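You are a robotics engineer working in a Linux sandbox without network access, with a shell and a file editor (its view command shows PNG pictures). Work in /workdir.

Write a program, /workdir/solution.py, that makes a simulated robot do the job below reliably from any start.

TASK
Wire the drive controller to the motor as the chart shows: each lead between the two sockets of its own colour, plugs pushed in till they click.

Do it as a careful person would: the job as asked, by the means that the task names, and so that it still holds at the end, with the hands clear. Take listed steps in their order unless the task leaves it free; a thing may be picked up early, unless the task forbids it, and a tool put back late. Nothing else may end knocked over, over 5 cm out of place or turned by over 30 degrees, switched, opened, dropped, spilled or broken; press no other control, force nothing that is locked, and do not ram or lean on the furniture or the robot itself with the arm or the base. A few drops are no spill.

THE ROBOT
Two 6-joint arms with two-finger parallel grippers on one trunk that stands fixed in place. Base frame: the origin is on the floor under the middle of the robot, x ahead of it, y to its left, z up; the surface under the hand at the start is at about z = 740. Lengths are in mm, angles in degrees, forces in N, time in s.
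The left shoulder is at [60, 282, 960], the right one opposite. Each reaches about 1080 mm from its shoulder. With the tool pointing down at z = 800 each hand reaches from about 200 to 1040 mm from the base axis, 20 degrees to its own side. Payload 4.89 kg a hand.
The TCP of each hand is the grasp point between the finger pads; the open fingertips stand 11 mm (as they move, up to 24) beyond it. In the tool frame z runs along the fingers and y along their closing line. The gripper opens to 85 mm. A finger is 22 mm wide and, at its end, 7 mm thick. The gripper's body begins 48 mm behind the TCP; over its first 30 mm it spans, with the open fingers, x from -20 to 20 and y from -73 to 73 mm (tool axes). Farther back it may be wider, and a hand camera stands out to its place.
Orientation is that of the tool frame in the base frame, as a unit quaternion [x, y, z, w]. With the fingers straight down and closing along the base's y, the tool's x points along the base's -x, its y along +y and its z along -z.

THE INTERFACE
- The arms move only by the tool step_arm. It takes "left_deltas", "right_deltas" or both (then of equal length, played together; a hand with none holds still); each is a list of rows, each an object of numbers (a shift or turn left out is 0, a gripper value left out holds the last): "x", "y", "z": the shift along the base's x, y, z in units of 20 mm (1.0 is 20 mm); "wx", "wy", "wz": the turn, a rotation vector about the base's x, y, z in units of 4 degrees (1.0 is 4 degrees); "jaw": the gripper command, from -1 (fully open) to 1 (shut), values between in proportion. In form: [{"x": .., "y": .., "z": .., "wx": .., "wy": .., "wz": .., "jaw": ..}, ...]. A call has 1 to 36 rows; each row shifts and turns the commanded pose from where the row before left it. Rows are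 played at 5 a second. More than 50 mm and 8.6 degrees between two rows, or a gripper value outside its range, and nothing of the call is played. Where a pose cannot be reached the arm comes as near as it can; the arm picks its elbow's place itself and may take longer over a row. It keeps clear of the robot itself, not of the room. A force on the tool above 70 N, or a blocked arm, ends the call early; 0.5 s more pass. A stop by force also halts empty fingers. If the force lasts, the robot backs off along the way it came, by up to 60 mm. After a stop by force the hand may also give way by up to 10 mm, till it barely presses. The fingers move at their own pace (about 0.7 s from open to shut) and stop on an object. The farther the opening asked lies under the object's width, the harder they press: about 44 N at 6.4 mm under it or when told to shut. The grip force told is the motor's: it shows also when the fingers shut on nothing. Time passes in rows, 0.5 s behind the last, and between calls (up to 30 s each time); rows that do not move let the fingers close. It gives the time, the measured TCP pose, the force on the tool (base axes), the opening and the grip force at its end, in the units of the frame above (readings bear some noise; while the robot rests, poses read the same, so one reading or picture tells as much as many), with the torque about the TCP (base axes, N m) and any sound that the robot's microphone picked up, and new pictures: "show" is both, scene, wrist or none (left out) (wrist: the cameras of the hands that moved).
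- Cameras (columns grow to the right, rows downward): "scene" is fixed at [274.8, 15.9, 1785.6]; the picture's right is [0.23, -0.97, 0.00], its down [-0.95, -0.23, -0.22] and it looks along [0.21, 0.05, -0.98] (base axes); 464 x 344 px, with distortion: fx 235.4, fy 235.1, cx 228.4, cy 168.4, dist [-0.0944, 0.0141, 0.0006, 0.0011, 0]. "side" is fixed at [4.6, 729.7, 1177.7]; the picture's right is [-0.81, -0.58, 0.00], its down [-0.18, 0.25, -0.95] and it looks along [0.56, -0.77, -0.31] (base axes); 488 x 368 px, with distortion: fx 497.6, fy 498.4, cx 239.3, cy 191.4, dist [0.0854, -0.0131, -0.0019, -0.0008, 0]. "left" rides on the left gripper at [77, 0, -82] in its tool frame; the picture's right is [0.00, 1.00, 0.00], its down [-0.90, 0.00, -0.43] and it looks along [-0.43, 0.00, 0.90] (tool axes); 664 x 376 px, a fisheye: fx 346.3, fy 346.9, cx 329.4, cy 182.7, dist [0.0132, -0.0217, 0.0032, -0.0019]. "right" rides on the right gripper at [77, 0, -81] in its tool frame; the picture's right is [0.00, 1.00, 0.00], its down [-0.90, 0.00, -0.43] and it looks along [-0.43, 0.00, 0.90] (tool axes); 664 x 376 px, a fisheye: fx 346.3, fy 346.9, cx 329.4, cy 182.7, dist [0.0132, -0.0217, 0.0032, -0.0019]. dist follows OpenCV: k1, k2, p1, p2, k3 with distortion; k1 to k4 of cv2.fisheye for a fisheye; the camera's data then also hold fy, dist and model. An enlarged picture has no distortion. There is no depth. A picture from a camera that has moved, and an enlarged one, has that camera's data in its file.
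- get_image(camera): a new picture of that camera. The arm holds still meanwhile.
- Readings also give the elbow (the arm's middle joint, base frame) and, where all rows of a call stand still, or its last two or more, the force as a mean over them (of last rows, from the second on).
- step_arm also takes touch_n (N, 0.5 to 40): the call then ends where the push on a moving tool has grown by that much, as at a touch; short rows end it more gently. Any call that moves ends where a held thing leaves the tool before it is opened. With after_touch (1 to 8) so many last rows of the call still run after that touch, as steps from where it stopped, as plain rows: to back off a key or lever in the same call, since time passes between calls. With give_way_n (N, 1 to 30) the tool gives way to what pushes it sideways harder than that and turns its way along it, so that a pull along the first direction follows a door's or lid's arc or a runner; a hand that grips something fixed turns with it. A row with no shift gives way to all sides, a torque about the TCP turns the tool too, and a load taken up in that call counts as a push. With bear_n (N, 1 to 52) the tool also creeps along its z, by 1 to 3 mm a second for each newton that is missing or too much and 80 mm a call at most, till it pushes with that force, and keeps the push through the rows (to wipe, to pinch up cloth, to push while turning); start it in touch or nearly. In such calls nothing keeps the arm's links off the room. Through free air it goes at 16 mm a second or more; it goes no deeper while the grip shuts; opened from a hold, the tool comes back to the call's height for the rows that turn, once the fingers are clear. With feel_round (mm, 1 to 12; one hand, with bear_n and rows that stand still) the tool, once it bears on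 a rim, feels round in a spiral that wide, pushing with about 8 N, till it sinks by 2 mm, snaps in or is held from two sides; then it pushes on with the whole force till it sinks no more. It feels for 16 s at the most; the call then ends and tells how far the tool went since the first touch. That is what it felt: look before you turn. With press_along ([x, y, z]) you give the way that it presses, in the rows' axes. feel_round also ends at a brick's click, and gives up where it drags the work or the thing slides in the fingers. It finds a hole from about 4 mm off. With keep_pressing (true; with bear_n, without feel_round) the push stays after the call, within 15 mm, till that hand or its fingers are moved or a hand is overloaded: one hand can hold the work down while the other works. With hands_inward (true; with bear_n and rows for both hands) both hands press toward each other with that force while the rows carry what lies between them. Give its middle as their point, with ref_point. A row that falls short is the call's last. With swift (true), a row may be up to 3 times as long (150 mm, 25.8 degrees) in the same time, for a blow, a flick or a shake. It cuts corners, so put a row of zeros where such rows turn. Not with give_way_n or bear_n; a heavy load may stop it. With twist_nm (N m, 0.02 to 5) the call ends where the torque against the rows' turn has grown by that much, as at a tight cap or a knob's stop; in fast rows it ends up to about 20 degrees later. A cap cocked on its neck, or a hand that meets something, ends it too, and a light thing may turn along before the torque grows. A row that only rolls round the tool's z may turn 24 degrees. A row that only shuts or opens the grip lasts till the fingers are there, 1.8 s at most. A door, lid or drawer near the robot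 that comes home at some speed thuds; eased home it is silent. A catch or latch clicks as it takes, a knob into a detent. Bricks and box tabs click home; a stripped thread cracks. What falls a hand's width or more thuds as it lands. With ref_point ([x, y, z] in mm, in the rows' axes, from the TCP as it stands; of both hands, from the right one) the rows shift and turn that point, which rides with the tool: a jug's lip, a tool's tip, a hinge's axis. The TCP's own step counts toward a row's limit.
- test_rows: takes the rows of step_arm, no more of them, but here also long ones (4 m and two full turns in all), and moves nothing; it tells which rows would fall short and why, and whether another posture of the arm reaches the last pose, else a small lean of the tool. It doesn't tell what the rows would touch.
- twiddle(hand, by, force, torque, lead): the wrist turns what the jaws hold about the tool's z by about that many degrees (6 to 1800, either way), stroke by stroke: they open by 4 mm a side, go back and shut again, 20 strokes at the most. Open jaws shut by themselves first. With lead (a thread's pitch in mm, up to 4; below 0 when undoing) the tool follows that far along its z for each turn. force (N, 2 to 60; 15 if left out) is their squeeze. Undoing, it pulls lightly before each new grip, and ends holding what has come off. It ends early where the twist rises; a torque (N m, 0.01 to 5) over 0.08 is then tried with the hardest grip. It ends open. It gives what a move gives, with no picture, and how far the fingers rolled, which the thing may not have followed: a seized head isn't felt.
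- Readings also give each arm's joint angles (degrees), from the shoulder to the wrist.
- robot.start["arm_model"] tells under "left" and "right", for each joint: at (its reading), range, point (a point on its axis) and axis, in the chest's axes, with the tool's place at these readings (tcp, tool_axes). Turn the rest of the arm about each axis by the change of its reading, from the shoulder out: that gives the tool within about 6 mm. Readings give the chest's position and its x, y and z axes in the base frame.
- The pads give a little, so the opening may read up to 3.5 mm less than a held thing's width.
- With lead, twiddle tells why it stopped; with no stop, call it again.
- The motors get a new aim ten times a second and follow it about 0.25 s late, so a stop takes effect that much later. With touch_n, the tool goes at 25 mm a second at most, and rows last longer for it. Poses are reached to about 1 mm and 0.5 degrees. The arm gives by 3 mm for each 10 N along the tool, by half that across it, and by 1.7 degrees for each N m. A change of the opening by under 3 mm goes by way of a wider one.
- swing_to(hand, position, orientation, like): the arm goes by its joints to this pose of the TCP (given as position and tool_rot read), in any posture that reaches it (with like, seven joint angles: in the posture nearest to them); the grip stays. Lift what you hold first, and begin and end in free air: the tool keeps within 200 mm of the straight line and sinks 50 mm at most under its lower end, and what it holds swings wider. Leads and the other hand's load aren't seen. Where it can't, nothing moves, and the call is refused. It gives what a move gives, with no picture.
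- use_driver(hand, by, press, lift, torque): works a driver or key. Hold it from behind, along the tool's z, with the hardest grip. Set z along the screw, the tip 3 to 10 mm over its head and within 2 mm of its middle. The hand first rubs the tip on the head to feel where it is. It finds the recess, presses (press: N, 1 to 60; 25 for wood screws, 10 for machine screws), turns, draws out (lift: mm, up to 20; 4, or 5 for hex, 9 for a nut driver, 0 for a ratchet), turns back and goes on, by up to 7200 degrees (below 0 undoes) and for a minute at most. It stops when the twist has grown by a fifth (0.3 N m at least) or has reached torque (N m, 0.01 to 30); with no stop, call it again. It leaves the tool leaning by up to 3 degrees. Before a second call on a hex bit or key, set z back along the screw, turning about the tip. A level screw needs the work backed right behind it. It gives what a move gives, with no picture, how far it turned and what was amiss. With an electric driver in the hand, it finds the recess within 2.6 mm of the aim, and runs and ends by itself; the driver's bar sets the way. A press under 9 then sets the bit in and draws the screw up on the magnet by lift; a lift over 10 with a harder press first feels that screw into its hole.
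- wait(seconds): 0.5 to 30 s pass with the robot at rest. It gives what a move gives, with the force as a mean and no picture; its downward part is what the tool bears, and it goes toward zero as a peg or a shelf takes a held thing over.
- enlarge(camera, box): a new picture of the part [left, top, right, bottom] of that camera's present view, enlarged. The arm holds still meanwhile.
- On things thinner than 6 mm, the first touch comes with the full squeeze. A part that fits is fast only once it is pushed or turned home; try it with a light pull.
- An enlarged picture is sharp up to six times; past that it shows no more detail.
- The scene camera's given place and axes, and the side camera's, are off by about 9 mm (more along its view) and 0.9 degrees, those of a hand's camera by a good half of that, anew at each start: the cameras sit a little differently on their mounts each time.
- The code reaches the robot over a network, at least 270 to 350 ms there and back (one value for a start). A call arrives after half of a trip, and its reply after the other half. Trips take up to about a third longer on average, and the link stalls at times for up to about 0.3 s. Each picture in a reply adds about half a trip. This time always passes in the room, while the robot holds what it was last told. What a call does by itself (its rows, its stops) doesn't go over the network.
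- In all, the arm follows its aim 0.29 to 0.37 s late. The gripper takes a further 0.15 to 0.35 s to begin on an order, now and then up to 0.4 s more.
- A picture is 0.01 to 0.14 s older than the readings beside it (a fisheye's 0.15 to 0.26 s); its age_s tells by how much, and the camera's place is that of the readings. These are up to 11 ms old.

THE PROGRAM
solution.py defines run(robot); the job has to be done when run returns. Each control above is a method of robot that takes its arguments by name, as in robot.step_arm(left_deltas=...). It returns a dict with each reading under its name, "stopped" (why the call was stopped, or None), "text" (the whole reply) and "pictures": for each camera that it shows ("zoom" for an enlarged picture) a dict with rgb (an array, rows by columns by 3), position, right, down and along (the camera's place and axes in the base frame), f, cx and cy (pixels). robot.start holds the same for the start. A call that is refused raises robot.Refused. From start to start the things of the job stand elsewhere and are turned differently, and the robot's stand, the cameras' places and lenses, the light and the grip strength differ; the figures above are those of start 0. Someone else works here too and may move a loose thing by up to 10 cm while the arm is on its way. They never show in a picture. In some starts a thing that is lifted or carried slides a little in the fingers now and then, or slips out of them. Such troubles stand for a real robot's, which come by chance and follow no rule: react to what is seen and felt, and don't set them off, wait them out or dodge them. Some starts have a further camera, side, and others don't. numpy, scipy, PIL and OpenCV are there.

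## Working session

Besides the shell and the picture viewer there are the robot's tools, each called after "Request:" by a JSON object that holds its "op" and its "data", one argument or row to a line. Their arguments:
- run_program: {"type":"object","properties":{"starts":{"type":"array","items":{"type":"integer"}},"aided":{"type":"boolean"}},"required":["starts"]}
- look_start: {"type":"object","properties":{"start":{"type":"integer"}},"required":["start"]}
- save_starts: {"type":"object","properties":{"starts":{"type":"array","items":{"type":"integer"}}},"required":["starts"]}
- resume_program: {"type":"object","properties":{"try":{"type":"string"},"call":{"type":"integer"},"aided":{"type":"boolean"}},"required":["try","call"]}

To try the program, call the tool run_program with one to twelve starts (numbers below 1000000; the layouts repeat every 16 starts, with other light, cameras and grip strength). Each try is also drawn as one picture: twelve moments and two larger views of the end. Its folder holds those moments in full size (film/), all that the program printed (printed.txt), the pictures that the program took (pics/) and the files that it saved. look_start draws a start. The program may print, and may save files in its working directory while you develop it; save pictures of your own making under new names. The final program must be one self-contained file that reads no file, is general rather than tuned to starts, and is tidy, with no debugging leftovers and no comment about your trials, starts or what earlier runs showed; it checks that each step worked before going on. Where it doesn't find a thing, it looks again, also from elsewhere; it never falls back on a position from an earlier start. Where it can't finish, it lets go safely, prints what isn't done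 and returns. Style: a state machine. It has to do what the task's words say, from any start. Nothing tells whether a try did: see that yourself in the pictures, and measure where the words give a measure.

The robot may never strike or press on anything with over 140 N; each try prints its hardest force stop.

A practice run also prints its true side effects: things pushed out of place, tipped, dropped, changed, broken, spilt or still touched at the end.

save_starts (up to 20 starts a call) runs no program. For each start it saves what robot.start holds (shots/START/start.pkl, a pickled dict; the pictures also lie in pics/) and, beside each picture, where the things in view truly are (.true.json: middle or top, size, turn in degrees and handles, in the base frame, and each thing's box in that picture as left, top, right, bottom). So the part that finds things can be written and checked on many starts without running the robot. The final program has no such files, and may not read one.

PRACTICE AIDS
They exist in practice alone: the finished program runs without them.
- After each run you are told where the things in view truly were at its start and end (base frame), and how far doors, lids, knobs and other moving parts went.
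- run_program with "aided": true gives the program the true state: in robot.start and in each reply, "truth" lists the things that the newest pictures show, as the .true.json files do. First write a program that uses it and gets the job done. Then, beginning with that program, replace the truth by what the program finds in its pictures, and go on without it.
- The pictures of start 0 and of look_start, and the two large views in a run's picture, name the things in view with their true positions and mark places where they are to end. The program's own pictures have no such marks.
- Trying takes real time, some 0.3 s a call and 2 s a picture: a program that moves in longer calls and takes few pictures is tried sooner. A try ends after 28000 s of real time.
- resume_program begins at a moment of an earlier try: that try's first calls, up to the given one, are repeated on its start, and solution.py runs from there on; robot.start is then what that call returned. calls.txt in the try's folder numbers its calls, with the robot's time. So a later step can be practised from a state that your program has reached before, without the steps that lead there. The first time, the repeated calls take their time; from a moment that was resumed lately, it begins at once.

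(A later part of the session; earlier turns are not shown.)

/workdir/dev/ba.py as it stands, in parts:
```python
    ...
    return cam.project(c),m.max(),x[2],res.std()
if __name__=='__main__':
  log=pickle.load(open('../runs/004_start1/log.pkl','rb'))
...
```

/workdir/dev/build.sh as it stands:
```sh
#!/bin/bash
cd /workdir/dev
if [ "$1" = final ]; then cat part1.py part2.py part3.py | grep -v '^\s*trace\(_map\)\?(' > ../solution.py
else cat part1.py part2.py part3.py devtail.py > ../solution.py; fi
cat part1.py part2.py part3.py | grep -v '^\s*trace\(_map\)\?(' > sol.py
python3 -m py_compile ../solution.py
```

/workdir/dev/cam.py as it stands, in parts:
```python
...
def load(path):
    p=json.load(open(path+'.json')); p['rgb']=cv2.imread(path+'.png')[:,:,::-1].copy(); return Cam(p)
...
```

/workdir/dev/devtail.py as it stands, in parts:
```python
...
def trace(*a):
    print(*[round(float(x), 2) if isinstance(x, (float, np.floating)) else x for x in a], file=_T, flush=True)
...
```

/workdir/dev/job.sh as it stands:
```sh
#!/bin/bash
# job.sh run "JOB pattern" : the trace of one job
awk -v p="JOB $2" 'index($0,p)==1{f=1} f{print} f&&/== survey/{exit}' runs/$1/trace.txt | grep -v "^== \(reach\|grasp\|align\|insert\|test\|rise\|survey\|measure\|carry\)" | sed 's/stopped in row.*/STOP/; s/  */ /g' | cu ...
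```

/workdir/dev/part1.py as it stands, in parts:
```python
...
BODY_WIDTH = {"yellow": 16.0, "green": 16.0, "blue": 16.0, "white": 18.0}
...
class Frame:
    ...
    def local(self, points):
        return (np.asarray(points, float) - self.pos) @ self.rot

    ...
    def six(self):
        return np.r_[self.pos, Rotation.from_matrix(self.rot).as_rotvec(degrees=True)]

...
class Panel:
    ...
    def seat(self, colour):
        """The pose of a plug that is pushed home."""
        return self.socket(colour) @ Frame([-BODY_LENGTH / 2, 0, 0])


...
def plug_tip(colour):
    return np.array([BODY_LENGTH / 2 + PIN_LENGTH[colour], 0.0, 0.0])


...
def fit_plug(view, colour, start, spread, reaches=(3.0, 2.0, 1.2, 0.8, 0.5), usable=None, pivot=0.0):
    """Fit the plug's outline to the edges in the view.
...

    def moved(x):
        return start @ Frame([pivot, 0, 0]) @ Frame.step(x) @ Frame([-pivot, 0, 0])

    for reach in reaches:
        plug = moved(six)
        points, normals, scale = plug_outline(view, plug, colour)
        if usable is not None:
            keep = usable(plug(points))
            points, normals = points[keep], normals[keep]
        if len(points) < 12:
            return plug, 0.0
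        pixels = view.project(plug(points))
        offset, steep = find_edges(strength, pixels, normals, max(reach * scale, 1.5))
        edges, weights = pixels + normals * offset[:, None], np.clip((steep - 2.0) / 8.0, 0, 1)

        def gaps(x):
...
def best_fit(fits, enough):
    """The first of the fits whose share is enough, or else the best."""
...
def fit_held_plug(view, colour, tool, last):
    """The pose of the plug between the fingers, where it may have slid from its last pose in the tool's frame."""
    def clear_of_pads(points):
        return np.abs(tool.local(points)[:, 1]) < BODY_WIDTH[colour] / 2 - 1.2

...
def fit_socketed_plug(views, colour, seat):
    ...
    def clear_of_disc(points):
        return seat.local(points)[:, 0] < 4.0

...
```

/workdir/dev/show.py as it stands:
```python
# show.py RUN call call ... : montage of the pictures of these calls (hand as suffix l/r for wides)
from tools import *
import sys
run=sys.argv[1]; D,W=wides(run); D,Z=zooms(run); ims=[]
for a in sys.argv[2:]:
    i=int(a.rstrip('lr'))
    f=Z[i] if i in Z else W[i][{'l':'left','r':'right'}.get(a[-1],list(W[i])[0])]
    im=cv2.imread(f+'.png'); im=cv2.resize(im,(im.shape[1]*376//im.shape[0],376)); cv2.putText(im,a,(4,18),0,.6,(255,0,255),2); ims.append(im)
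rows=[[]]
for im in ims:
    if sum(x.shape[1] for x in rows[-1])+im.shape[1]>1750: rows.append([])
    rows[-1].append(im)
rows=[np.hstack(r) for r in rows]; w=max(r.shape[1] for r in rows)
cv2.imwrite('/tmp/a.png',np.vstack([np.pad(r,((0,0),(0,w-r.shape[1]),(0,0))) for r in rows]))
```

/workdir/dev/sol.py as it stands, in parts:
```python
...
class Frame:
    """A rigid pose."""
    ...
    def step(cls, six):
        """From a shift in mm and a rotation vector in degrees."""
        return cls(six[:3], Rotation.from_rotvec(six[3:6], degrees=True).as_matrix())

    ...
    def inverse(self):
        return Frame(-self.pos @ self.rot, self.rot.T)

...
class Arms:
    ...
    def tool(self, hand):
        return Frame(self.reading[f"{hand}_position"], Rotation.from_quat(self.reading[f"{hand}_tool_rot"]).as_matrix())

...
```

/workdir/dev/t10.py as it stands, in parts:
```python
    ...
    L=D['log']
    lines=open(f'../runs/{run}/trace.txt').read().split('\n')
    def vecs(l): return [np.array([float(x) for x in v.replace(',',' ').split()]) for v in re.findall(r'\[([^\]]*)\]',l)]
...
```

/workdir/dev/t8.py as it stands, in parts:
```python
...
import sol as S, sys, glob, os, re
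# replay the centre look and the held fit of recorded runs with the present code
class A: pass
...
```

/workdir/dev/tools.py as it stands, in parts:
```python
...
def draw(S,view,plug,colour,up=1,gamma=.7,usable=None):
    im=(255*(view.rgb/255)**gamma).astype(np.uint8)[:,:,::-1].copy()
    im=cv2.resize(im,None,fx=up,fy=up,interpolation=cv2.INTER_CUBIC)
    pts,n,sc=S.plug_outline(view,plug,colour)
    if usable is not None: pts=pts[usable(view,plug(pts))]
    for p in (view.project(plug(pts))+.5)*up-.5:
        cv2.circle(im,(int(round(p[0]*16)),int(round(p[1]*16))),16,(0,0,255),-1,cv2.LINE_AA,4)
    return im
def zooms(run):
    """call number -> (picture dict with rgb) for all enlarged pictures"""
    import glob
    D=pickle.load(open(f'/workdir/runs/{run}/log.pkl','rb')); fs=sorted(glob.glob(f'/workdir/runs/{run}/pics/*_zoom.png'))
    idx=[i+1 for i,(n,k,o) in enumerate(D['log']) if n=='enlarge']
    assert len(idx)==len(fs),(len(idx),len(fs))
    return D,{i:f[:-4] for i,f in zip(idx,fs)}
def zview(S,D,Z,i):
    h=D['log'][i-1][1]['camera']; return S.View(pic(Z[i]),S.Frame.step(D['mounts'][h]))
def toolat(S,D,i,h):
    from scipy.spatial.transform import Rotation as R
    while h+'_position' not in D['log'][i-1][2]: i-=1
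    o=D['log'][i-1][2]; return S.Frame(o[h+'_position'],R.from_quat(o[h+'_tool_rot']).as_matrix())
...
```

View /tmp/a.png

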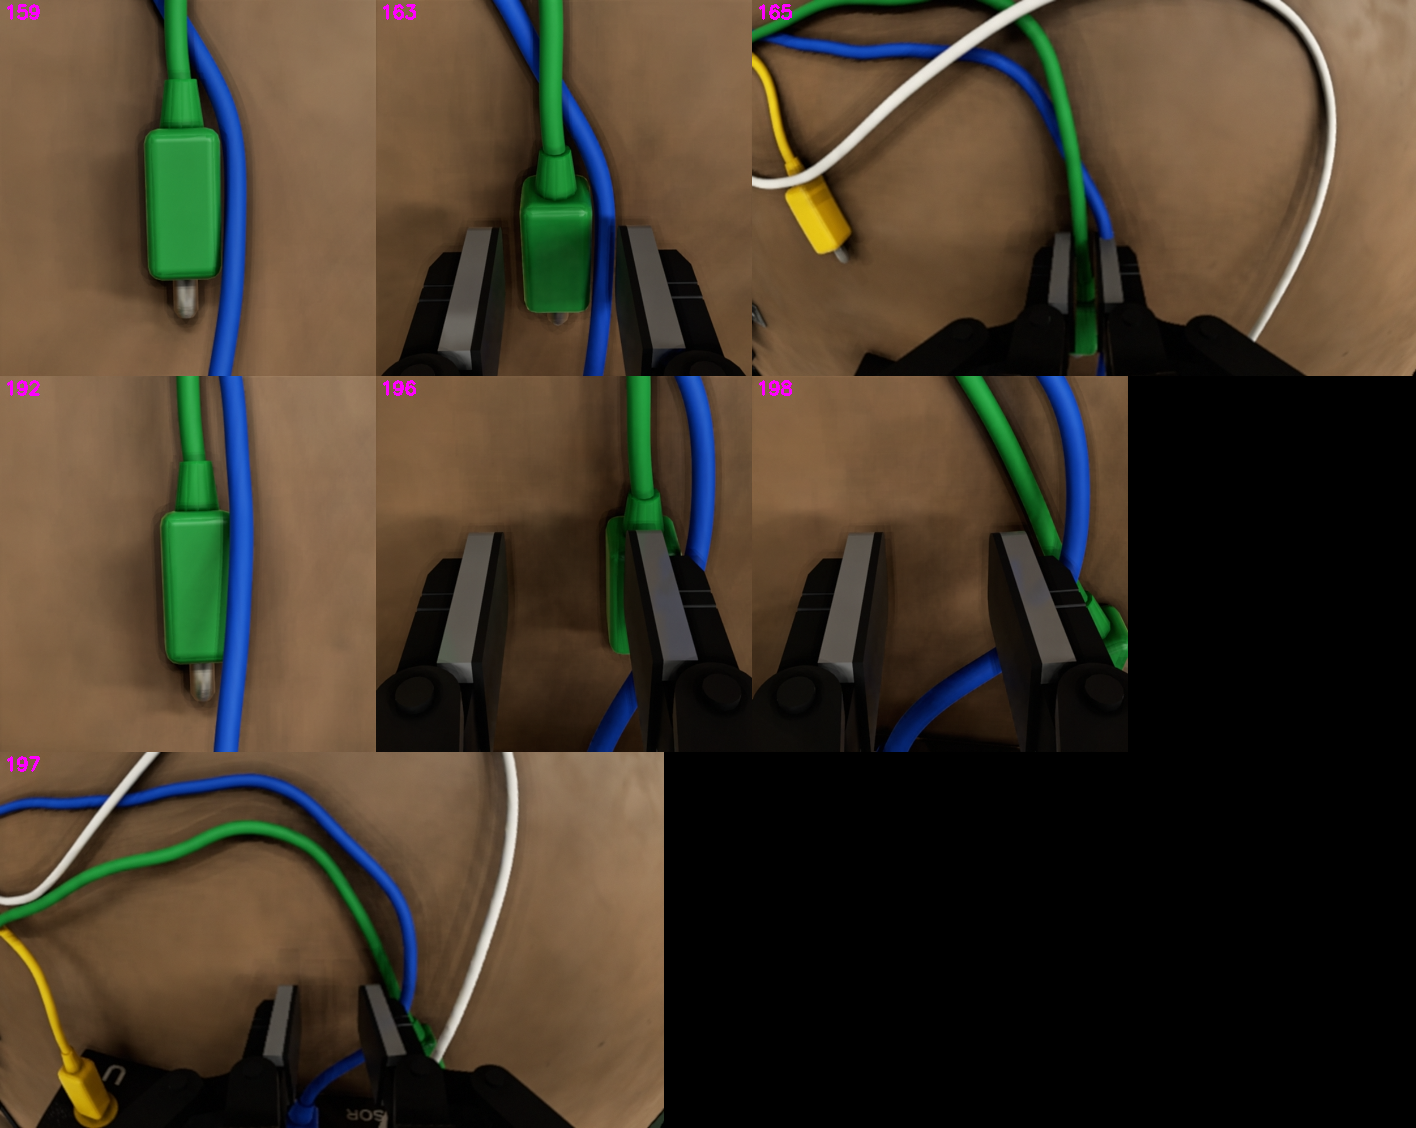

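```bash
cd /workdir && for r in 35 70 58; do echo "--- $r"; grep "^seat" runs/013_start$r/trace.txt | head -8 | awk '{print}' | grep -v "\[ \?-\?0\.[0-7]"; done; cat > dev/track.py <<'E'
# when did a seated plug move? track truth of plugs at z>775 call by call
import pickle,sys,numpy as np
run=sys.argv[1]; D=pickle.load(open(f'/workdir/runs/{run}/log.pkl','rb')); L=D['log']
T=open(f'/workdir/runs/{run}/trace.txt').read().split('\n')
st={}
job=''
for l in T:
    if l.startswith('JOB'): job=' '.join(l.split()[1:4])
    if l.startswith('=='): st[int(l.split('@')[1])+1]=l.split()[1]+' '+job
last={}; cur=''
for i,(n,k,o) in enumerate(L,1):
    cur=st.get(i,cur)
    for t in o.get('truth') or []:
        if t['name'].endswith('plug') and 776<t['centre'][2]<783:
            for h,P in D['panels'].items():
                c=t['name'].split()[0]; d=np.array(t['centre'])-P[c]
                if abs(d[1])<6 and d[0]>-21:
                    v=(t['centre'],t['yaw']+90,t['tilt'])
                    if (h,c) in last and (last[h,c][0][0]!=v[0][0] or abs(last[h,c][1]-v[1])>1) and not (h+' '+c in cur): print(i,cur,'|',h,c,last[h,c],'->',v)
                    last[h,c]=v
E
for r in 35 70 58 56; do echo "--- $r"; python3 dev/track.py 013_start$r; done
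```

```text
--- 35
seat left green [ 0.85  0.02 -1.19 -2.98 -3.54 -0.  ] 0.94
seat right yellow [-1.38  0.76 -0.52 -0.75 -1.6  -2.27] 1.0
seat right blue [-1.83  1.13 -0.38  2.   -1.08 -2.96] 1.0
--- 70
seat right green [-1.83 -0.43 -1.42  3.69 -4.14  1.3 ] 0.82
--- 58
seat left blue [-1.62  0.64 -0.2   5.06 -0.75 -0.31] 1.0
--- 35
134 reach right white 1 | right blue ([547.0, -434.0, 780.0], -1.0, 89) -> ([547.0, -434.0, 780.0], -3.0, 90)
212 let_go left green 7 | left blue ([549.0, 6.0, 780.0], -1.0, 91) -> ([548.0, 6.0, 780.0], -3.0, 91)
234 carry right yellow 1 | left yellow ([549.0, -95.0, 780.0], 0.0, 91) -> ([549.0, -95.0, 780.0], 2.0, 90)
--- 70
179 centre right yellow 1 | right green ([499.0, -184.0, 780.0], -1.0, 91) -> ([499.0, -183.0, 780.0], -4.0, 90)
181 centre right yellow 1 | right green ([499.0, -183.0, 780.0], -4.0, 90) -> ([498.0, -182.0, 780.0], -8.0, 91)
185 rise right yellow 1 | right green ([498.0, -182.0, 780.0], -9.0, 91) -> ([497.0, -184.0, 779.0], -3.0, 92)
192 reach right yellow 2 | right green ([497.0, -184.0, 779.0], -3.0, 92) -> ([497.0, -185.0, 779.0], 0.0, 92)
194 centre right yellow 2 | right green ([497.0, -185.0, 779.0], 0.0, 92) -> ([497.0, -185.0, 779.0], 2.0, 93)
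--- 58
151 tow left green 1 | left blue ([499.0, 205.0, 780.0], 0.0, 90) -> ([498.0, 205.0, 779.0], 0.0, 93)
178 carry left yellow 1 | right yellow ([499.0, -135.0, 780.0], 0.0, 90) -> ([499.0, -134.0, 780.0], -2.0, 90)
197 centre left green 3 | left blue ([498.0, 206.0, 780.0], -3.0, 90) -> ([498.0, 208.0, 780.0], -8.0, 91)
200 grasp left green 3 | left blue ([498.0, 208.0, 779.0], -8.0, 92) -> ([498.0, 207.0, 779.0], -5.0, 92)
202 rise left green 3 | left blue ([498.0, 208.0, 779.0], -6.0, 93) -> ([498.0, 206.0, 780.0], -3.0, 90)
210 tow left green 4 | left blue ([498.0, 206.0, 780.0], -3.0, 90) -> ([497.0, 204.0, 779.0], 3.0, 91)
213 survey left green 4 | left blue ([497.0, 204.0, 779.0], 3.0, 92) -> ([497.0, 205.0, 780.0], 0.0, 89)
--- 56
183 reach right yellow 1 | right green ([548.0, -185.0, 779.0], 1.0, 92) -> ([548.0, -186.0, 779.0], 3.0, 92)
184 reach right yellow 1 | right green ([548.0, -186.0, 779.0], 3.0, 92) -> ([548.0, -187.0, 779.0], 5.0, 92)
188 rise right yellow 1 | right green ([548.0, -187.0, 780.0], 5.0, 91) -> ([548.0, -186.0, 780.0], 1.0, 90)
196 tow right yellow 2 | left yellow ([548.0, 5.0, 779.0], 0.0, 92) -> ([548.0, 1.0, 780.0], 10.0, 90)
197 let_go right yellow 2 | left yellow ([548.0, 1.0, 780.0], 10.0, 90) -> ([548.0, 2.0, 780.0], 7.0, 90)
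199 survey right yellow 2 | left yellow ([548.0, 2.0, 780.0], 7.0, 90) -> ([547.0, 4.0, 780.0], 3.0, 90)
208 grasp right yellow 3 | left green ([549.0, 55.0, 779.0], 0.0, 92) -> ([548.0, 55.0, 779.0], 0.0, 92)
209 carry right yellow 3 | left yellow ([547.0, 4.0, 780.0], 3.0, 90) -> ([547.0, 3.0, 780.0], 5.0, 90)
```

```bash
cd /workdir && dev/job.sh 013_start35 "right yellow 1"; dev/job.sh 013_start35 "right yellow 2" | head -30;  dev/job.sh 013_start70 "right yellow 1"; dev/job.sh 013_start56 "left yellow 1"
```

```text
JOB right yellow 1 PLUG_IN
== aim 529.3 @224
aim [ 448.43 -271.74 748.56 0.18 0.36 -16.97] 1.0 TRUE [448.0, -271.0, 748.0] -16.0 90
plan PLUG_IN 4 25.03 True True [-4 0]
reach [ 0.59 -0.82 12.44] [-0.9 -0.5 -0.4] TRUE [448.0, -271.0, 748.0] -16.0 90
== centre 544.3 @230
centre [-0.57 -1.13 -0.29 0.32 0.33 0.1 ] 1.0 [ 447.56 -272.66 748.27 0.36 0.28 -16.87] TRUE [448.0, -271.0, 748.0] -16.0 90
down [-1.11 -0.72 1.14] [-0.5 0.3 0.7]
grip 16.1 33.0 bare 1.0 TRUE [447.0, -272.0, 748.0] -16.0 91
carry [ 0.12 0.33 -0.39] 16.1 TRUE [468.0, -335.0, 801.0] 0.0 91
held [-4.83 0. 23.06] [ 1.75 -1.15 -0.46 -0. 8.46 -0.11] 0.67 [ 470.36 -335.72 800.98 -0.08 8.52 -0.88] TRUE [468.0, -335.0, 801.0] 0.0 91
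error [ 0.67 -0.44 -0.39]
push depth 3.29 [-3.67 0.09 -0.9 ] TRUE [540.0, -334.0, 778.0] 0.0 99
push depth 7.17 [-12.67 -2.55 -3.24] TRUE [544.0, -335.0, 777.0] 0.0 97
 call 240 step_arm snap 
push depth 10.94 [-16.33 0.39 -1.61] snap TRUE [548.0, -335.0, 777.0] 0.0 97
home 10.94 [-15.83 -2.62 -1.39] TRUE [548.0, -335.0, 777.0] 0.0 97
pull 10.86 [-0.33 0.13 -3.18] TRUE [548.0, -335.0, 777.0] 0.0 98
pull 10.85 [ 3.99 0.91 -4.07] TRUE [548.0, -335.0, 777.0] 0.0 98
rest 10.8 [ 0.41 0.35 -3.18] TRUE [548.0, -335.0, 777.0] 0.0 98
== let_go 577.4 @244
JOB right yellow 2 PRESS_HOME
== regrip 642.9 @277
down [ 0.8 -0.63 1.12] [-0.4 0. -0.6]
grip 16.0 32.2 bare 0.53 TRUE [548.0, -334.0, 779.0] -2.0 93
== straighten 655.2 @281
push depth 8.4 [-5.57 1.63 1.7 ] TRUE [548.0, -335.0, 780.0] 0.0 91
push depth 9.72 [-11.65 0.43 2.81] TRUE [549.0, -335.0, 780.0] 0.0 91
push depth 9.76 [-15.04 1.66 2.26] TRUE [549.0, -335.0, 780.0] 0.0 90
home 9.76 [-14.91 1.44 1.36] TRUE [549.0, -335.0, 780.0] 0.0 90
pull 9.62 [-1. 1.37 -2.93] TRUE [549.0, -335.0, 780.0] 0.0 91
pull 9.67 [ 3.63 1.3 -1.57] TRUE [549.0, -335.0, 780.0] 0.0 91
pull 9.67 [ 3.86 1.59 -1.51] TRUE [549.0, -335.0, 780.0] 0.0 91
rest 9.6 [-2.09 -1.83 0.12] TRUE [549.0, -335.0, 780.0] 0.0 91
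== let_go 670.4 @290
JOB right yellow 1 PLUG_IN
== aim 410.3 @171
aim [ 421.52 -195.99 749.06 -0.07 1.71 -26.47] 0.88 TRUE [420.0, -197.0, 749.0] -26.0 87
plan PLUG_IN 4 25.1 True False [ 0 -12]
reach [-0.54 -0.6 13.34] [-0.3 -0.5 -1. ] TRUE [420.0, -194.0, 749.0] -27.0 88
== centre 424.4 @177
centre [-4.37 13.61 -0.11 -0.55 -0.04 3.71] 0.57 [ 423.68 -181.86 748.94 -0.55 0.09 -22.78] TRUE [423.0, -183.0, 748.0] -23.0 90
centre [ 0.56 18.14 -0.84 89.77 6.41 8.13] 0.61 [ 431.22 -165.35 748.22 89.31 -11.45 -9.76] TRUE [430.0, -166.0, 748.0] -14.0 90
centre [ 2.29 6.6 -0.39 0.08 0.06 -1.89] 0.57 [ 434.98 -159.46 748.66 0.09 0.05 -15.4 ] TRUE [434.0, -160.0, 748.0] -16.0 90
 call 184 step_arm STOP
down [-0.03 0.5 10.04] [-0.2 -3.1 1.4]
JOB left yellow 1 PLUG_IN
== aim 142.1 @56
aim [452.04 1.62 748.78 0.03 0.49 10.41] 1.0 TRUE [452.0, 1.0, 748.0] 11.0 90
plan PLUG_IN 4 25.02 False False [-4 0]
reach [-0. -1.2 14.72] [ 0. 0.7 -0.6] TRUE [452.0, 1.0, 748.0] 11.0 90
== centre 156.7 @62
centre [-0.46 -0.25 0.66 -0.02 -0.43 0.02] 1.0 [451.63 1.29 749.44 0.02 -0.44 10.44] TRUE [452.0, 1.0, 748.0] 11.0 90
down [-0.1 -0.1 2.12] [ 0.6 -0.5 -0.6]
grip 16.2 23.9 bare 1.0 TRUE [452.0, 1.0, 748.0] 11.0 90
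carry [ 0.33 -0.45 -0.51] 16.2 TRUE [469.0, 5.0, 801.0] 0.0 90
held [-4.22 0. 20.11] [-0.96 0. 1.01 -0.01 0.49 0.09] 0.97 [468.09 4.6 802.5 0.34 0.37 -0.05] TRUE [469.0, 5.0, 801.0] 0.0 90
error [ 2.04 -0.43 0.47]
push depth 2.63 [-4.41 -0.93 1.61] TRUE [542.0, 5.0, 779.0] 0.0 92
 call 70 step_arm snap 
push depth 9.11 [-10.05 -0.54 2.5 ] snap TRUE [549.0, 5.0, 779.0] 0.0 92
home 9.18 [-11.9 -0.02 3.26] TRUE [549.0, 5.0, 779.0] 0.0 92
pull 9.19 [-2.03 2.27 0.49] TRUE [549.0, 5.0, 779.0] 0.0 92
pull 9.04 [ 3.26 2.41 -0.58] TRUE [548.0, 5.0, 779.0] 0.0 92
pull 9.04 [ 4.7 -0.09 -1.04] TRUE [548.0, 5.0, 779.0] 0.0 93
rest 9.07 [-0.56 2.25 0.6 ] TRUE [548.0, 5.0, 779.0] 0.0 92
== let_go 184.3 @75
```

```bash
cd /workdir && grep -H "^held" runs/01[0-3]_*/trace.txt | python3 -c "
import sys,re,numpy as np
rows=[]
for l in sys.stdin:
    v=[np.array([float(x) for x in s.replace(',',' ').split()]) for s in re.findall(r'\[([^\]]*)\]',l)]
    if len(v)<4: continue
    tilt=float(l.split()[-1]); sh=float(l.split(']')[2].split('[')[0])
    rows.append((l.split('/')[1],sh,v[1].round(1),90-tilt,(v[2][:3]-v[3]).round(1),round(v[2][4]-(90-tilt),1)))
print(len(rows))
for r in rows:
    if abs(r[3])>3 or abs(r[5])>3 or r[1]<.8 or np.abs(r[2][:3]).max()>3: print(*r)
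"; cd dev; python3 show.py 013_start35 231 233 235; grep -n "== measure" ../runs/013_start35/trace.txt
```

```text
339
010_start16 0.79 [ 0.4  0.8  0.6  0.  -0.1  0.1] 0.0 [-1.5  0.8  0.1] 0.4
010_start17 0.81 [ 2.3  0.7 -2.8 -0.  -9.2 -0.1] 0.0 [ 1.4  0.9 -2.4] -9.4
010_start25 0.85 [-1.1  0.   1.7  0.   4.   0.3] 0.0 [ 0.  -0.4  2.5] 4.0
010_start26 0.79 [  3.   -0.2  -4.4   0.  -13.6  -0.1] 0.0 [ 1.6  0.1 -4.5] -13.6
010_start26 1.0 [-1.8  0.1  4.9  0.  11.7  0.2] 11.0 [-1.6  0.4  0.2] -0.5
010_start29 0.88 [ 1.2  0.7 -1.2 -0.  -4.   0.2] 0.0 [-1.6  1.1 -1.6] -4.0
011_start20 0.91 [-1.8 -0.2  2.   0.   6.4 -0. ] 0.0 [-2.2  0.1  1.8] 6.2
011_start23 0.98 [-0.1  0.6 -0.4 -0.   3.6 -0.2] 5.0 [ 2.1  0.8 -0. ] -1.5
011_start24 0.75 [ 1.5  0.6 -1.7 -0.  -3.7 -0.2] 0.0 [ 2.1  0.4 -2.2] -3.6
011_start27 0.83 [-2.6  0.7  3.8  0.   6.2 -0.1] -4.0 [-1.7  0.9  4.3] 10.0
011_start27 0.81 [ 1.9 -0.1 -2.   0.  -4.4 -0. ] -10.0 [-0.7  0.7  2.3] 5.4
011_start30 0.89 [-1.9 -0.1  3.7 -0.   5.9 -0.3] 0.0 [-1.4 -0.7  3.4] 5.8
011_start31 1.0 [-0.3 -0.5  0.1  0.  -2.2  0.4] -4.0 [ 0.7 -0.1  0.1] 1.6
011_start38 0.97 [ 0.7  0.8 -0.7  0.1  3.6 -0.1] 5.0 [ 1.2  0.8 -0.5] -1.7
011_start38 0.73 [0.  1.3 0.8 0.1 0.2 0.6] 0.0 [-1.5  1.4  0.7] 0.1
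012_start33 0.75 [ 0.2 -0.2 -1.   0.  -3.6  0. ] -4.0 [ 0.8 -0.4 -0.1] 0.6
012_start33 0.63 [ 0.4 -1.5  0.3  0.  -1.3 -0.3] 0.0 [ 0.8 -1.6  0.1] -1.4
012_start36 1.0 [-0.4 -0.8  0.6 -0.  -2.8  0.1] -5.0 [-0.6 -0.7  0.9] 2.5
012_start36 0.92 [ 9.5  0.7  1.2 -0.   2.   0. ] 3.0 [0.6 0.7 0.7] -0.6
012_start40 0.74 [-2.3  0.9  4.2 -0.1  8.1 -0.4] 0.0 [-0.9  1.3  4. ] 8.3
012_start40 1.0 [-1.3  0.   2.  -0.1 -4.2  0.2] -5.0 [ 1.2 -0.2  0.6] 0.5
012_start42 1.0 [-1.9 -0.4  2.   0.  -1.5 -0. ] -4.0 [-0.2  0.1  2.3] 2.5
012_start46 0.84 [-1.1  0.9  1.9 -0.1  3.7 -0.8] 0.0 [-0.2  1.3  1.8] 3.9
012_start54 0.99 [ 1.7  0.8  1.1  0.1  4.5 -0.2] 5.0 [-0.7  1.   1.7] -0.6
012_start54 0.96 [-1.4  0.9  1.2  0.  -1.3 -0.4] -4.0 [-0.8  0.5  2.1] 2.8
012_start61 0.98 [-0.1 -0.2  3.7  0.  -4.5 -0.1] -8.0 [-0.8 -0.   1.3] 3.1
012_start61 0.83 [  2.2   1.2  -4.6   0.  -15.7  -0.3] 4.0 [ 3.2  1.3 -4.4] -19.7
012_start61 0.92 [-7.3  0.1  4.3 -0.  10.9 -0.2] 11.0 [ 0.4  0.9 -1.4] -0.5
013_start35 0.71 [ 1.3 -1.1 -2.   0.  -3.2  0. ] 0.0 [ 2.  -1.  -1.7] -2.9
013_start35 0.77 [  2.   -1.3  -3.4   0.1 -10.   -0.2] -1.0 [ 2.5 -1.3 -2.9] -9.6
013_start35 0.76 [ 0.4 -1.3 -0.4  0.1 -0.6 -0.4] 0.0 [-1.4 -1.8 -0.3] -0.7
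013_start35 0.67 [ 1.8 -1.2 -0.5 -0.   8.5 -0.1] -1.0 [ 2.4 -0.7 -0. ] 9.5
013_start44 0.75 [ 0.7  0.8 -0.3  0.  -1.6 -0.1] -1.0 [ 0.7  1.  -0.4] -0.6
013_start55 0.92 [-0.5  0.5 -0.1 -0.  -2.8  0.3] -4.0 [-0.9 -0.  -0.1] 1.0
013_start56 0.64 [ 0.2 -0.3 -0.1 -0.1  0.3  0.3] 0.0 [ 1.3 -0.6 -0.1] 0.3
013_start56 0.97 [ 0.  -0.4 -0.7 -0.   4.2  0.4] 6.0 [ 1.3 -0.1 -0.8] -1.7
013_start58 0.98 [-0.2  0.2  0.4 -0.   2.8 -0.1] 4.0 [ 1.  -0.3 -0.3] -1.1
013_start70 0.95 [ 0.3 -0.3 -0.   0.   5.4  0.3] 6.0 [ 0.8 -0.6  1. ] -0.5
013_start70 0.93 [-0.9  0.3  0.6  0.  -2.2 -0.1] -4.0 [0.9 0.5 0.5] 1.7
013_start77 0.59 [ 1.2 -0.4 -0.2  0.  -4.5  0. ] -4.0 [ 1.5 -0.2 -1.3] -0.3
23:== measure 61.6 @19
60:== measure 118.6 @43
96:== measure 170.9 @66
133:== measure 225.2 @91
170:== measure 276.1 @115
205:== measure 330.2 @138
328:== measure 558.2 @235
360:== measure 609.0 @257
```

View /tmp/a.png

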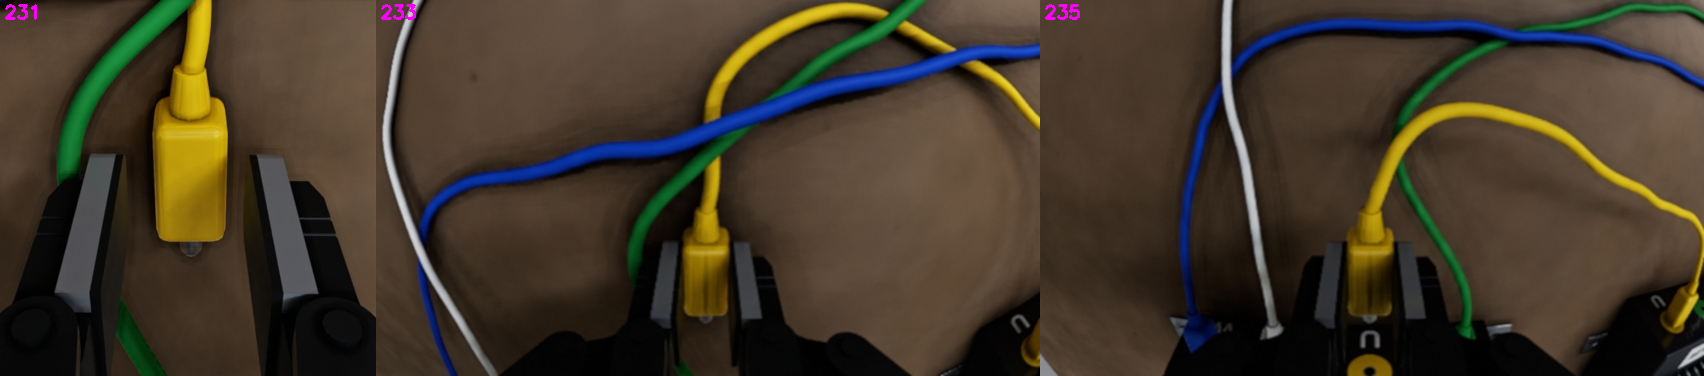

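```bash
cd /workdir/dev && cat > held_cases.py <<'E'
from tools import *
import sol as S, sys, re, itertools, glob, os
def vecs(l): return [np.array([float(x) for x in v.replace(',',' ').split()]) for v in re.findall(r'\[([^\]]*)\]',l)]
def cases(pat):
    out=[]
    for run in sorted(os.path.basename(p) for p in glob.glob('../runs/'+pat)):
        try: D,Z=zooms(run)
        except Exception as e: continue
        lines=open(f'../runs/{run}/trace.txt').read().split('\n')
        for k,l in enumerate(lines):
            if l.startswith('JOB'): h,c=l.split()[1:3]
            if l.startswith('== measure') and 'TRUE' in lines[k+1]:
                i=int(l.split('@')[1]); tool=toolat(S,D,i,h); v=vecs(lines[k+1])
                last=tool.inverse()@S.Frame.step(v[2])@S.Frame.step(v[1]).inverse()
                tp=90-float(lines[k+1].split()[-1]); sh=float(lines[k+1].split(']')[2].split('[')[0])
                out.append(dict(run=run,h=h,c=c,i=i,close=(lambda D=D,Z=Z,i=i:zview(S,D,Z,i+1)),tool=tool,last=last,true=S.Frame.step([*v[3],0,tp,0]),tp=tp,was=S.Frame.step(v[2]),share=sh))
    return out
if __name__=='__main__':
    ims=[]
    for C in cases('013_*'):
        if C['share']<.78:
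            v=C['close'](); im=draw(S,v,C['was'],C['c'],gamma=.6); im=cv2.resize(im,(480,480)); cv2.putText(im,f"{C['run']} {C['h']} {C['share']}",(4,18),0,.6,(255,0,255),2); ims.append(im)
    ims+= [ims[0]*0]*(-len(ims)%4)
    cv2.imwrite('/tmp/a.png',np.vstack([np.hstack(ims[k:k+4]) for k in range(0,len(ims),4)]))
E
python3 held_cases.py
```

```text
(no output)
```

View /tmp/a.png

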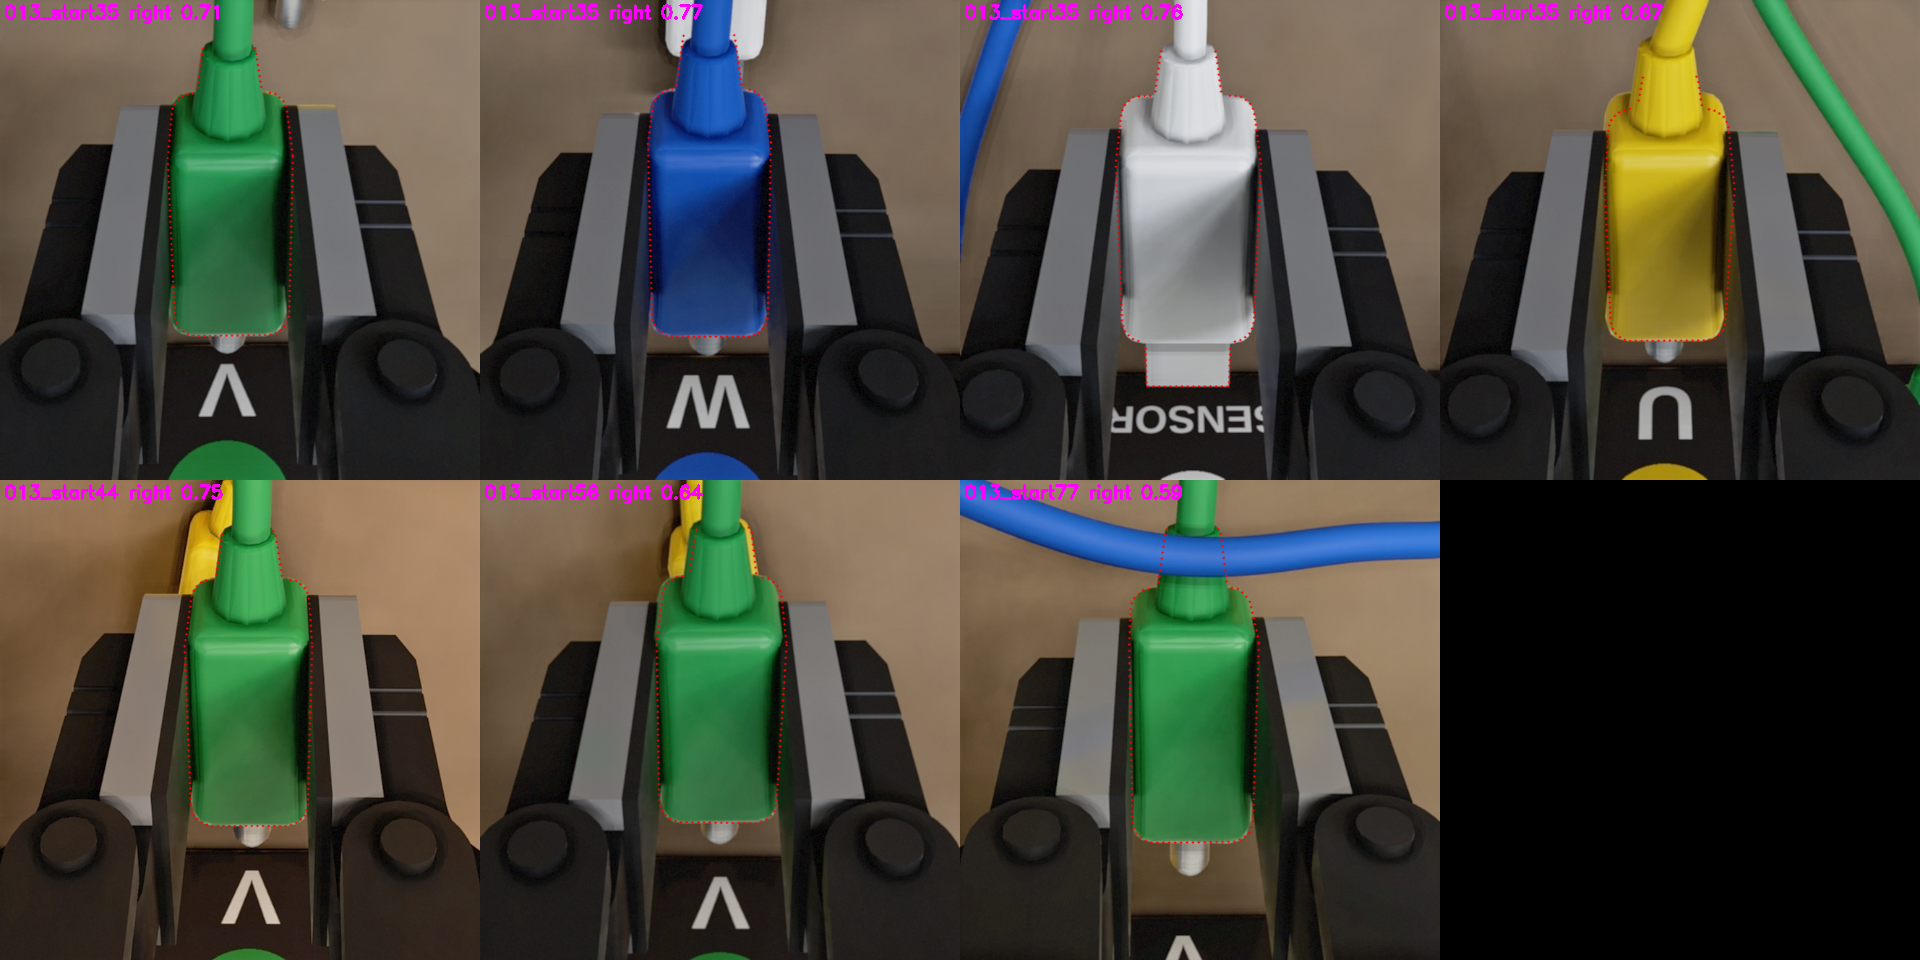

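```bash
cd /workdir/dev && cp part1.py part1_v13.py && cp part3.py part3_v13.py && python3 - <<'E'
s=open('part1.py').read()
s=s.replace("keep = usable(plug(points))","keep = usable(points)")
s=s.replace("return np.abs(tool.local(points)[:, 1]) < BODY_WIDTH[colour] / 2 - 1.2","return np.abs(points[:, 1]) < BODY_WIDTH[colour] / 2 - 1.2")
s=s.replace("return seat.local(points)[:, 0] < 4.0","return points[:, 0] < 4.0")
open('part1.py','w').write(s)
E
./build.sh; cat > t10.py <<'E'
from held_cases import *
CS=cases('01[0-3]_*')
for C in CS: C['v']=C['close']()
def held(view,colour,tool,last,spread,pen,inset,enough):
    def clear(points): return np.abs(points[:, 1]) < S.BODY_WIDTH[colour] / 2 - inset
    def fit(pitch, z, x):
        start = tool @ last @ S.Frame.step([x, 0, z, 0, pitch, 0])
        plug, share = S.fit_plug(view, colour, start, spread, usable=clear)
        return plug, share - pen * abs(((tool @ last).inverse() @ plug).six()[4])
    return S.best_fit(itertools.starmap(fit, itertools.product((0, 15, -15), (0, -5), (0, -6, 6))), enough=enough)
def rep(name,ps,sh):
    E=np.array([p(S.plug_tip(C['c']))-C['true'](S.plug_tip(C['c'])) for p,C in zip(ps,CS)]); E-=np.median(E,0)
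    P=np.array([p.six()[4]-C['tp'] for p,C in zip(ps,CS)])
    print(name,len(E),'sd',E.std(0),'n>1.8',(np.abs(E[:,1:])>1.8).sum(0),'max',np.abs(E).max(0),'pitch sd',P.std().round(2),'n>5',(abs(P)>5).sum(),'min share',np.sort(sh)[:4],flush=True)
rep('recorded',[C['was'] for C in CS],[C['share'] for C in CS])
for a in eval(sys.argv[1]):
    r=[held(C['v'],C['c'],C['tool'],C['last'],*a) for C in CS]; rep(a,[x[0] for x in r],[x[1] for x in r])
E
(python3 t10.py "[((6,1,6,.5,10,1),.005,1.2,.88),((6,2,6,.5,10,1),.005,1.2,.88),((6,2,6,.5,10,1),.005,.6,.88)]" > /tmp/o1 &  python3 t10.py "[((6,2,6,1,6,2),.005,1.2,.88),((6,2,6,.5,4,1),.005,1.2,.88),((6,2,6,.5,10,1),.005,1.8,.88)]" >/tmp/o2; wait; cat /tmp/o1 /tmp/o2)
```

```text
recorded 339 sd [1.14 0.64 0.78] n>1.8 [2 7] max [3.02 2.39 4.57] pitch sd 2.0 n>5 10 min share [0.59 0.63 0.64 0.67]
((6, 1, 6, 0.5, 10, 1), 0.005, 1.2, 0.88) 339 sd [1.11 0.64 0.71] n>1.8 [1 4] max [3.1  2.35 2.92] pitch sd 1.62 n>5 6 min share [0.58 0.62 0.69 0.71]
((6, 2, 6, 0.5, 10, 1), 0.005, 1.2, 0.88) 339 sd [1.08 0.68 0.71] n>1.8 [3 5] max [3.07 2.38 2.95] pitch sd 1.5 n>5 6 min share [0.58 0.61 0.71 0.71]
((6, 2, 6, 0.5, 10, 1), 0.005, 0.6, 0.88) 339 sd [1.1  0.69 0.71] n>1.8 [6 6] max [3.08 2.39 2.84] pitch sd 1.43 n>5 5 min share [0.6  0.6  0.7  0.71]bash:  5014 Killed                     python3 t10.py "[((6,2,6,1,6,2),.005,1.2,.88),((6,2,6,.5,4,1),.005,1.2,.88),((6,2,6,.5,10,1),.005,1.8,.88)]" > /tmp/o2
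```

```bash
cd /workdir/dev && cat > t11.py <<'E'
from held_cases import *
ims=[]
for C in cases('01[0-3]_*'):
    v=C['close'](); p,sh=S.fit_held_plug(v,C['c'],C['tool'],C['last'])
    e=p(S.plug_tip(C['c']))-C['true'](S.plug_tip(C['c'])); pe=p.six()[4]-C['tp']
    if abs(pe)>4.5 or sh<.7:
        print(C['run'],C['h'],C['c'],round(sh,2),e,round(pe,1),C['tp'])
        im=cv2.resize(draw(S,v,p,C['c'],gamma=.6),(480,480)); cv2.putText(im,f"{C['run']} {sh:.2f} {pe:.0f}",(4,18),0,.6,(255,0,255),2); ims.append(im)
ims+= [ims[0]*0]*(-len(ims)%4)
cv2.imwrite('/tmp/a.png',np.vstack([np.hstack(ims[k:k+4]) for k in range(0,len(ims),4)]))
E
python3 t11.py
```

```text
010_start17 left white 0.75 [1.14 0.89 2.02] -9.7 0.0
010_start26 right white 0.69 [ 0.87 -0.04  2.01] -13.7 0.0
011_start27 right green 0.81 [-1.99  0.79 -0.09] 10.2 -4.0
011_start27 right green 0.83 [-2.16  0.89  0.16] 9.5 -10.0
012_start40 right green 0.71 [3.14 1.43 0.12] -4.8 0.0
012_start61 left yellow 1.0 [0.46 0.78 3.22] -10.8 11.0
013_start56 right green 0.62 [-0.18 -0.29  0.3 ] 2.9 0.0
013_start77 right green 0.58 [-0.68 -0.48 -2.08] 9.7 -4.0
```

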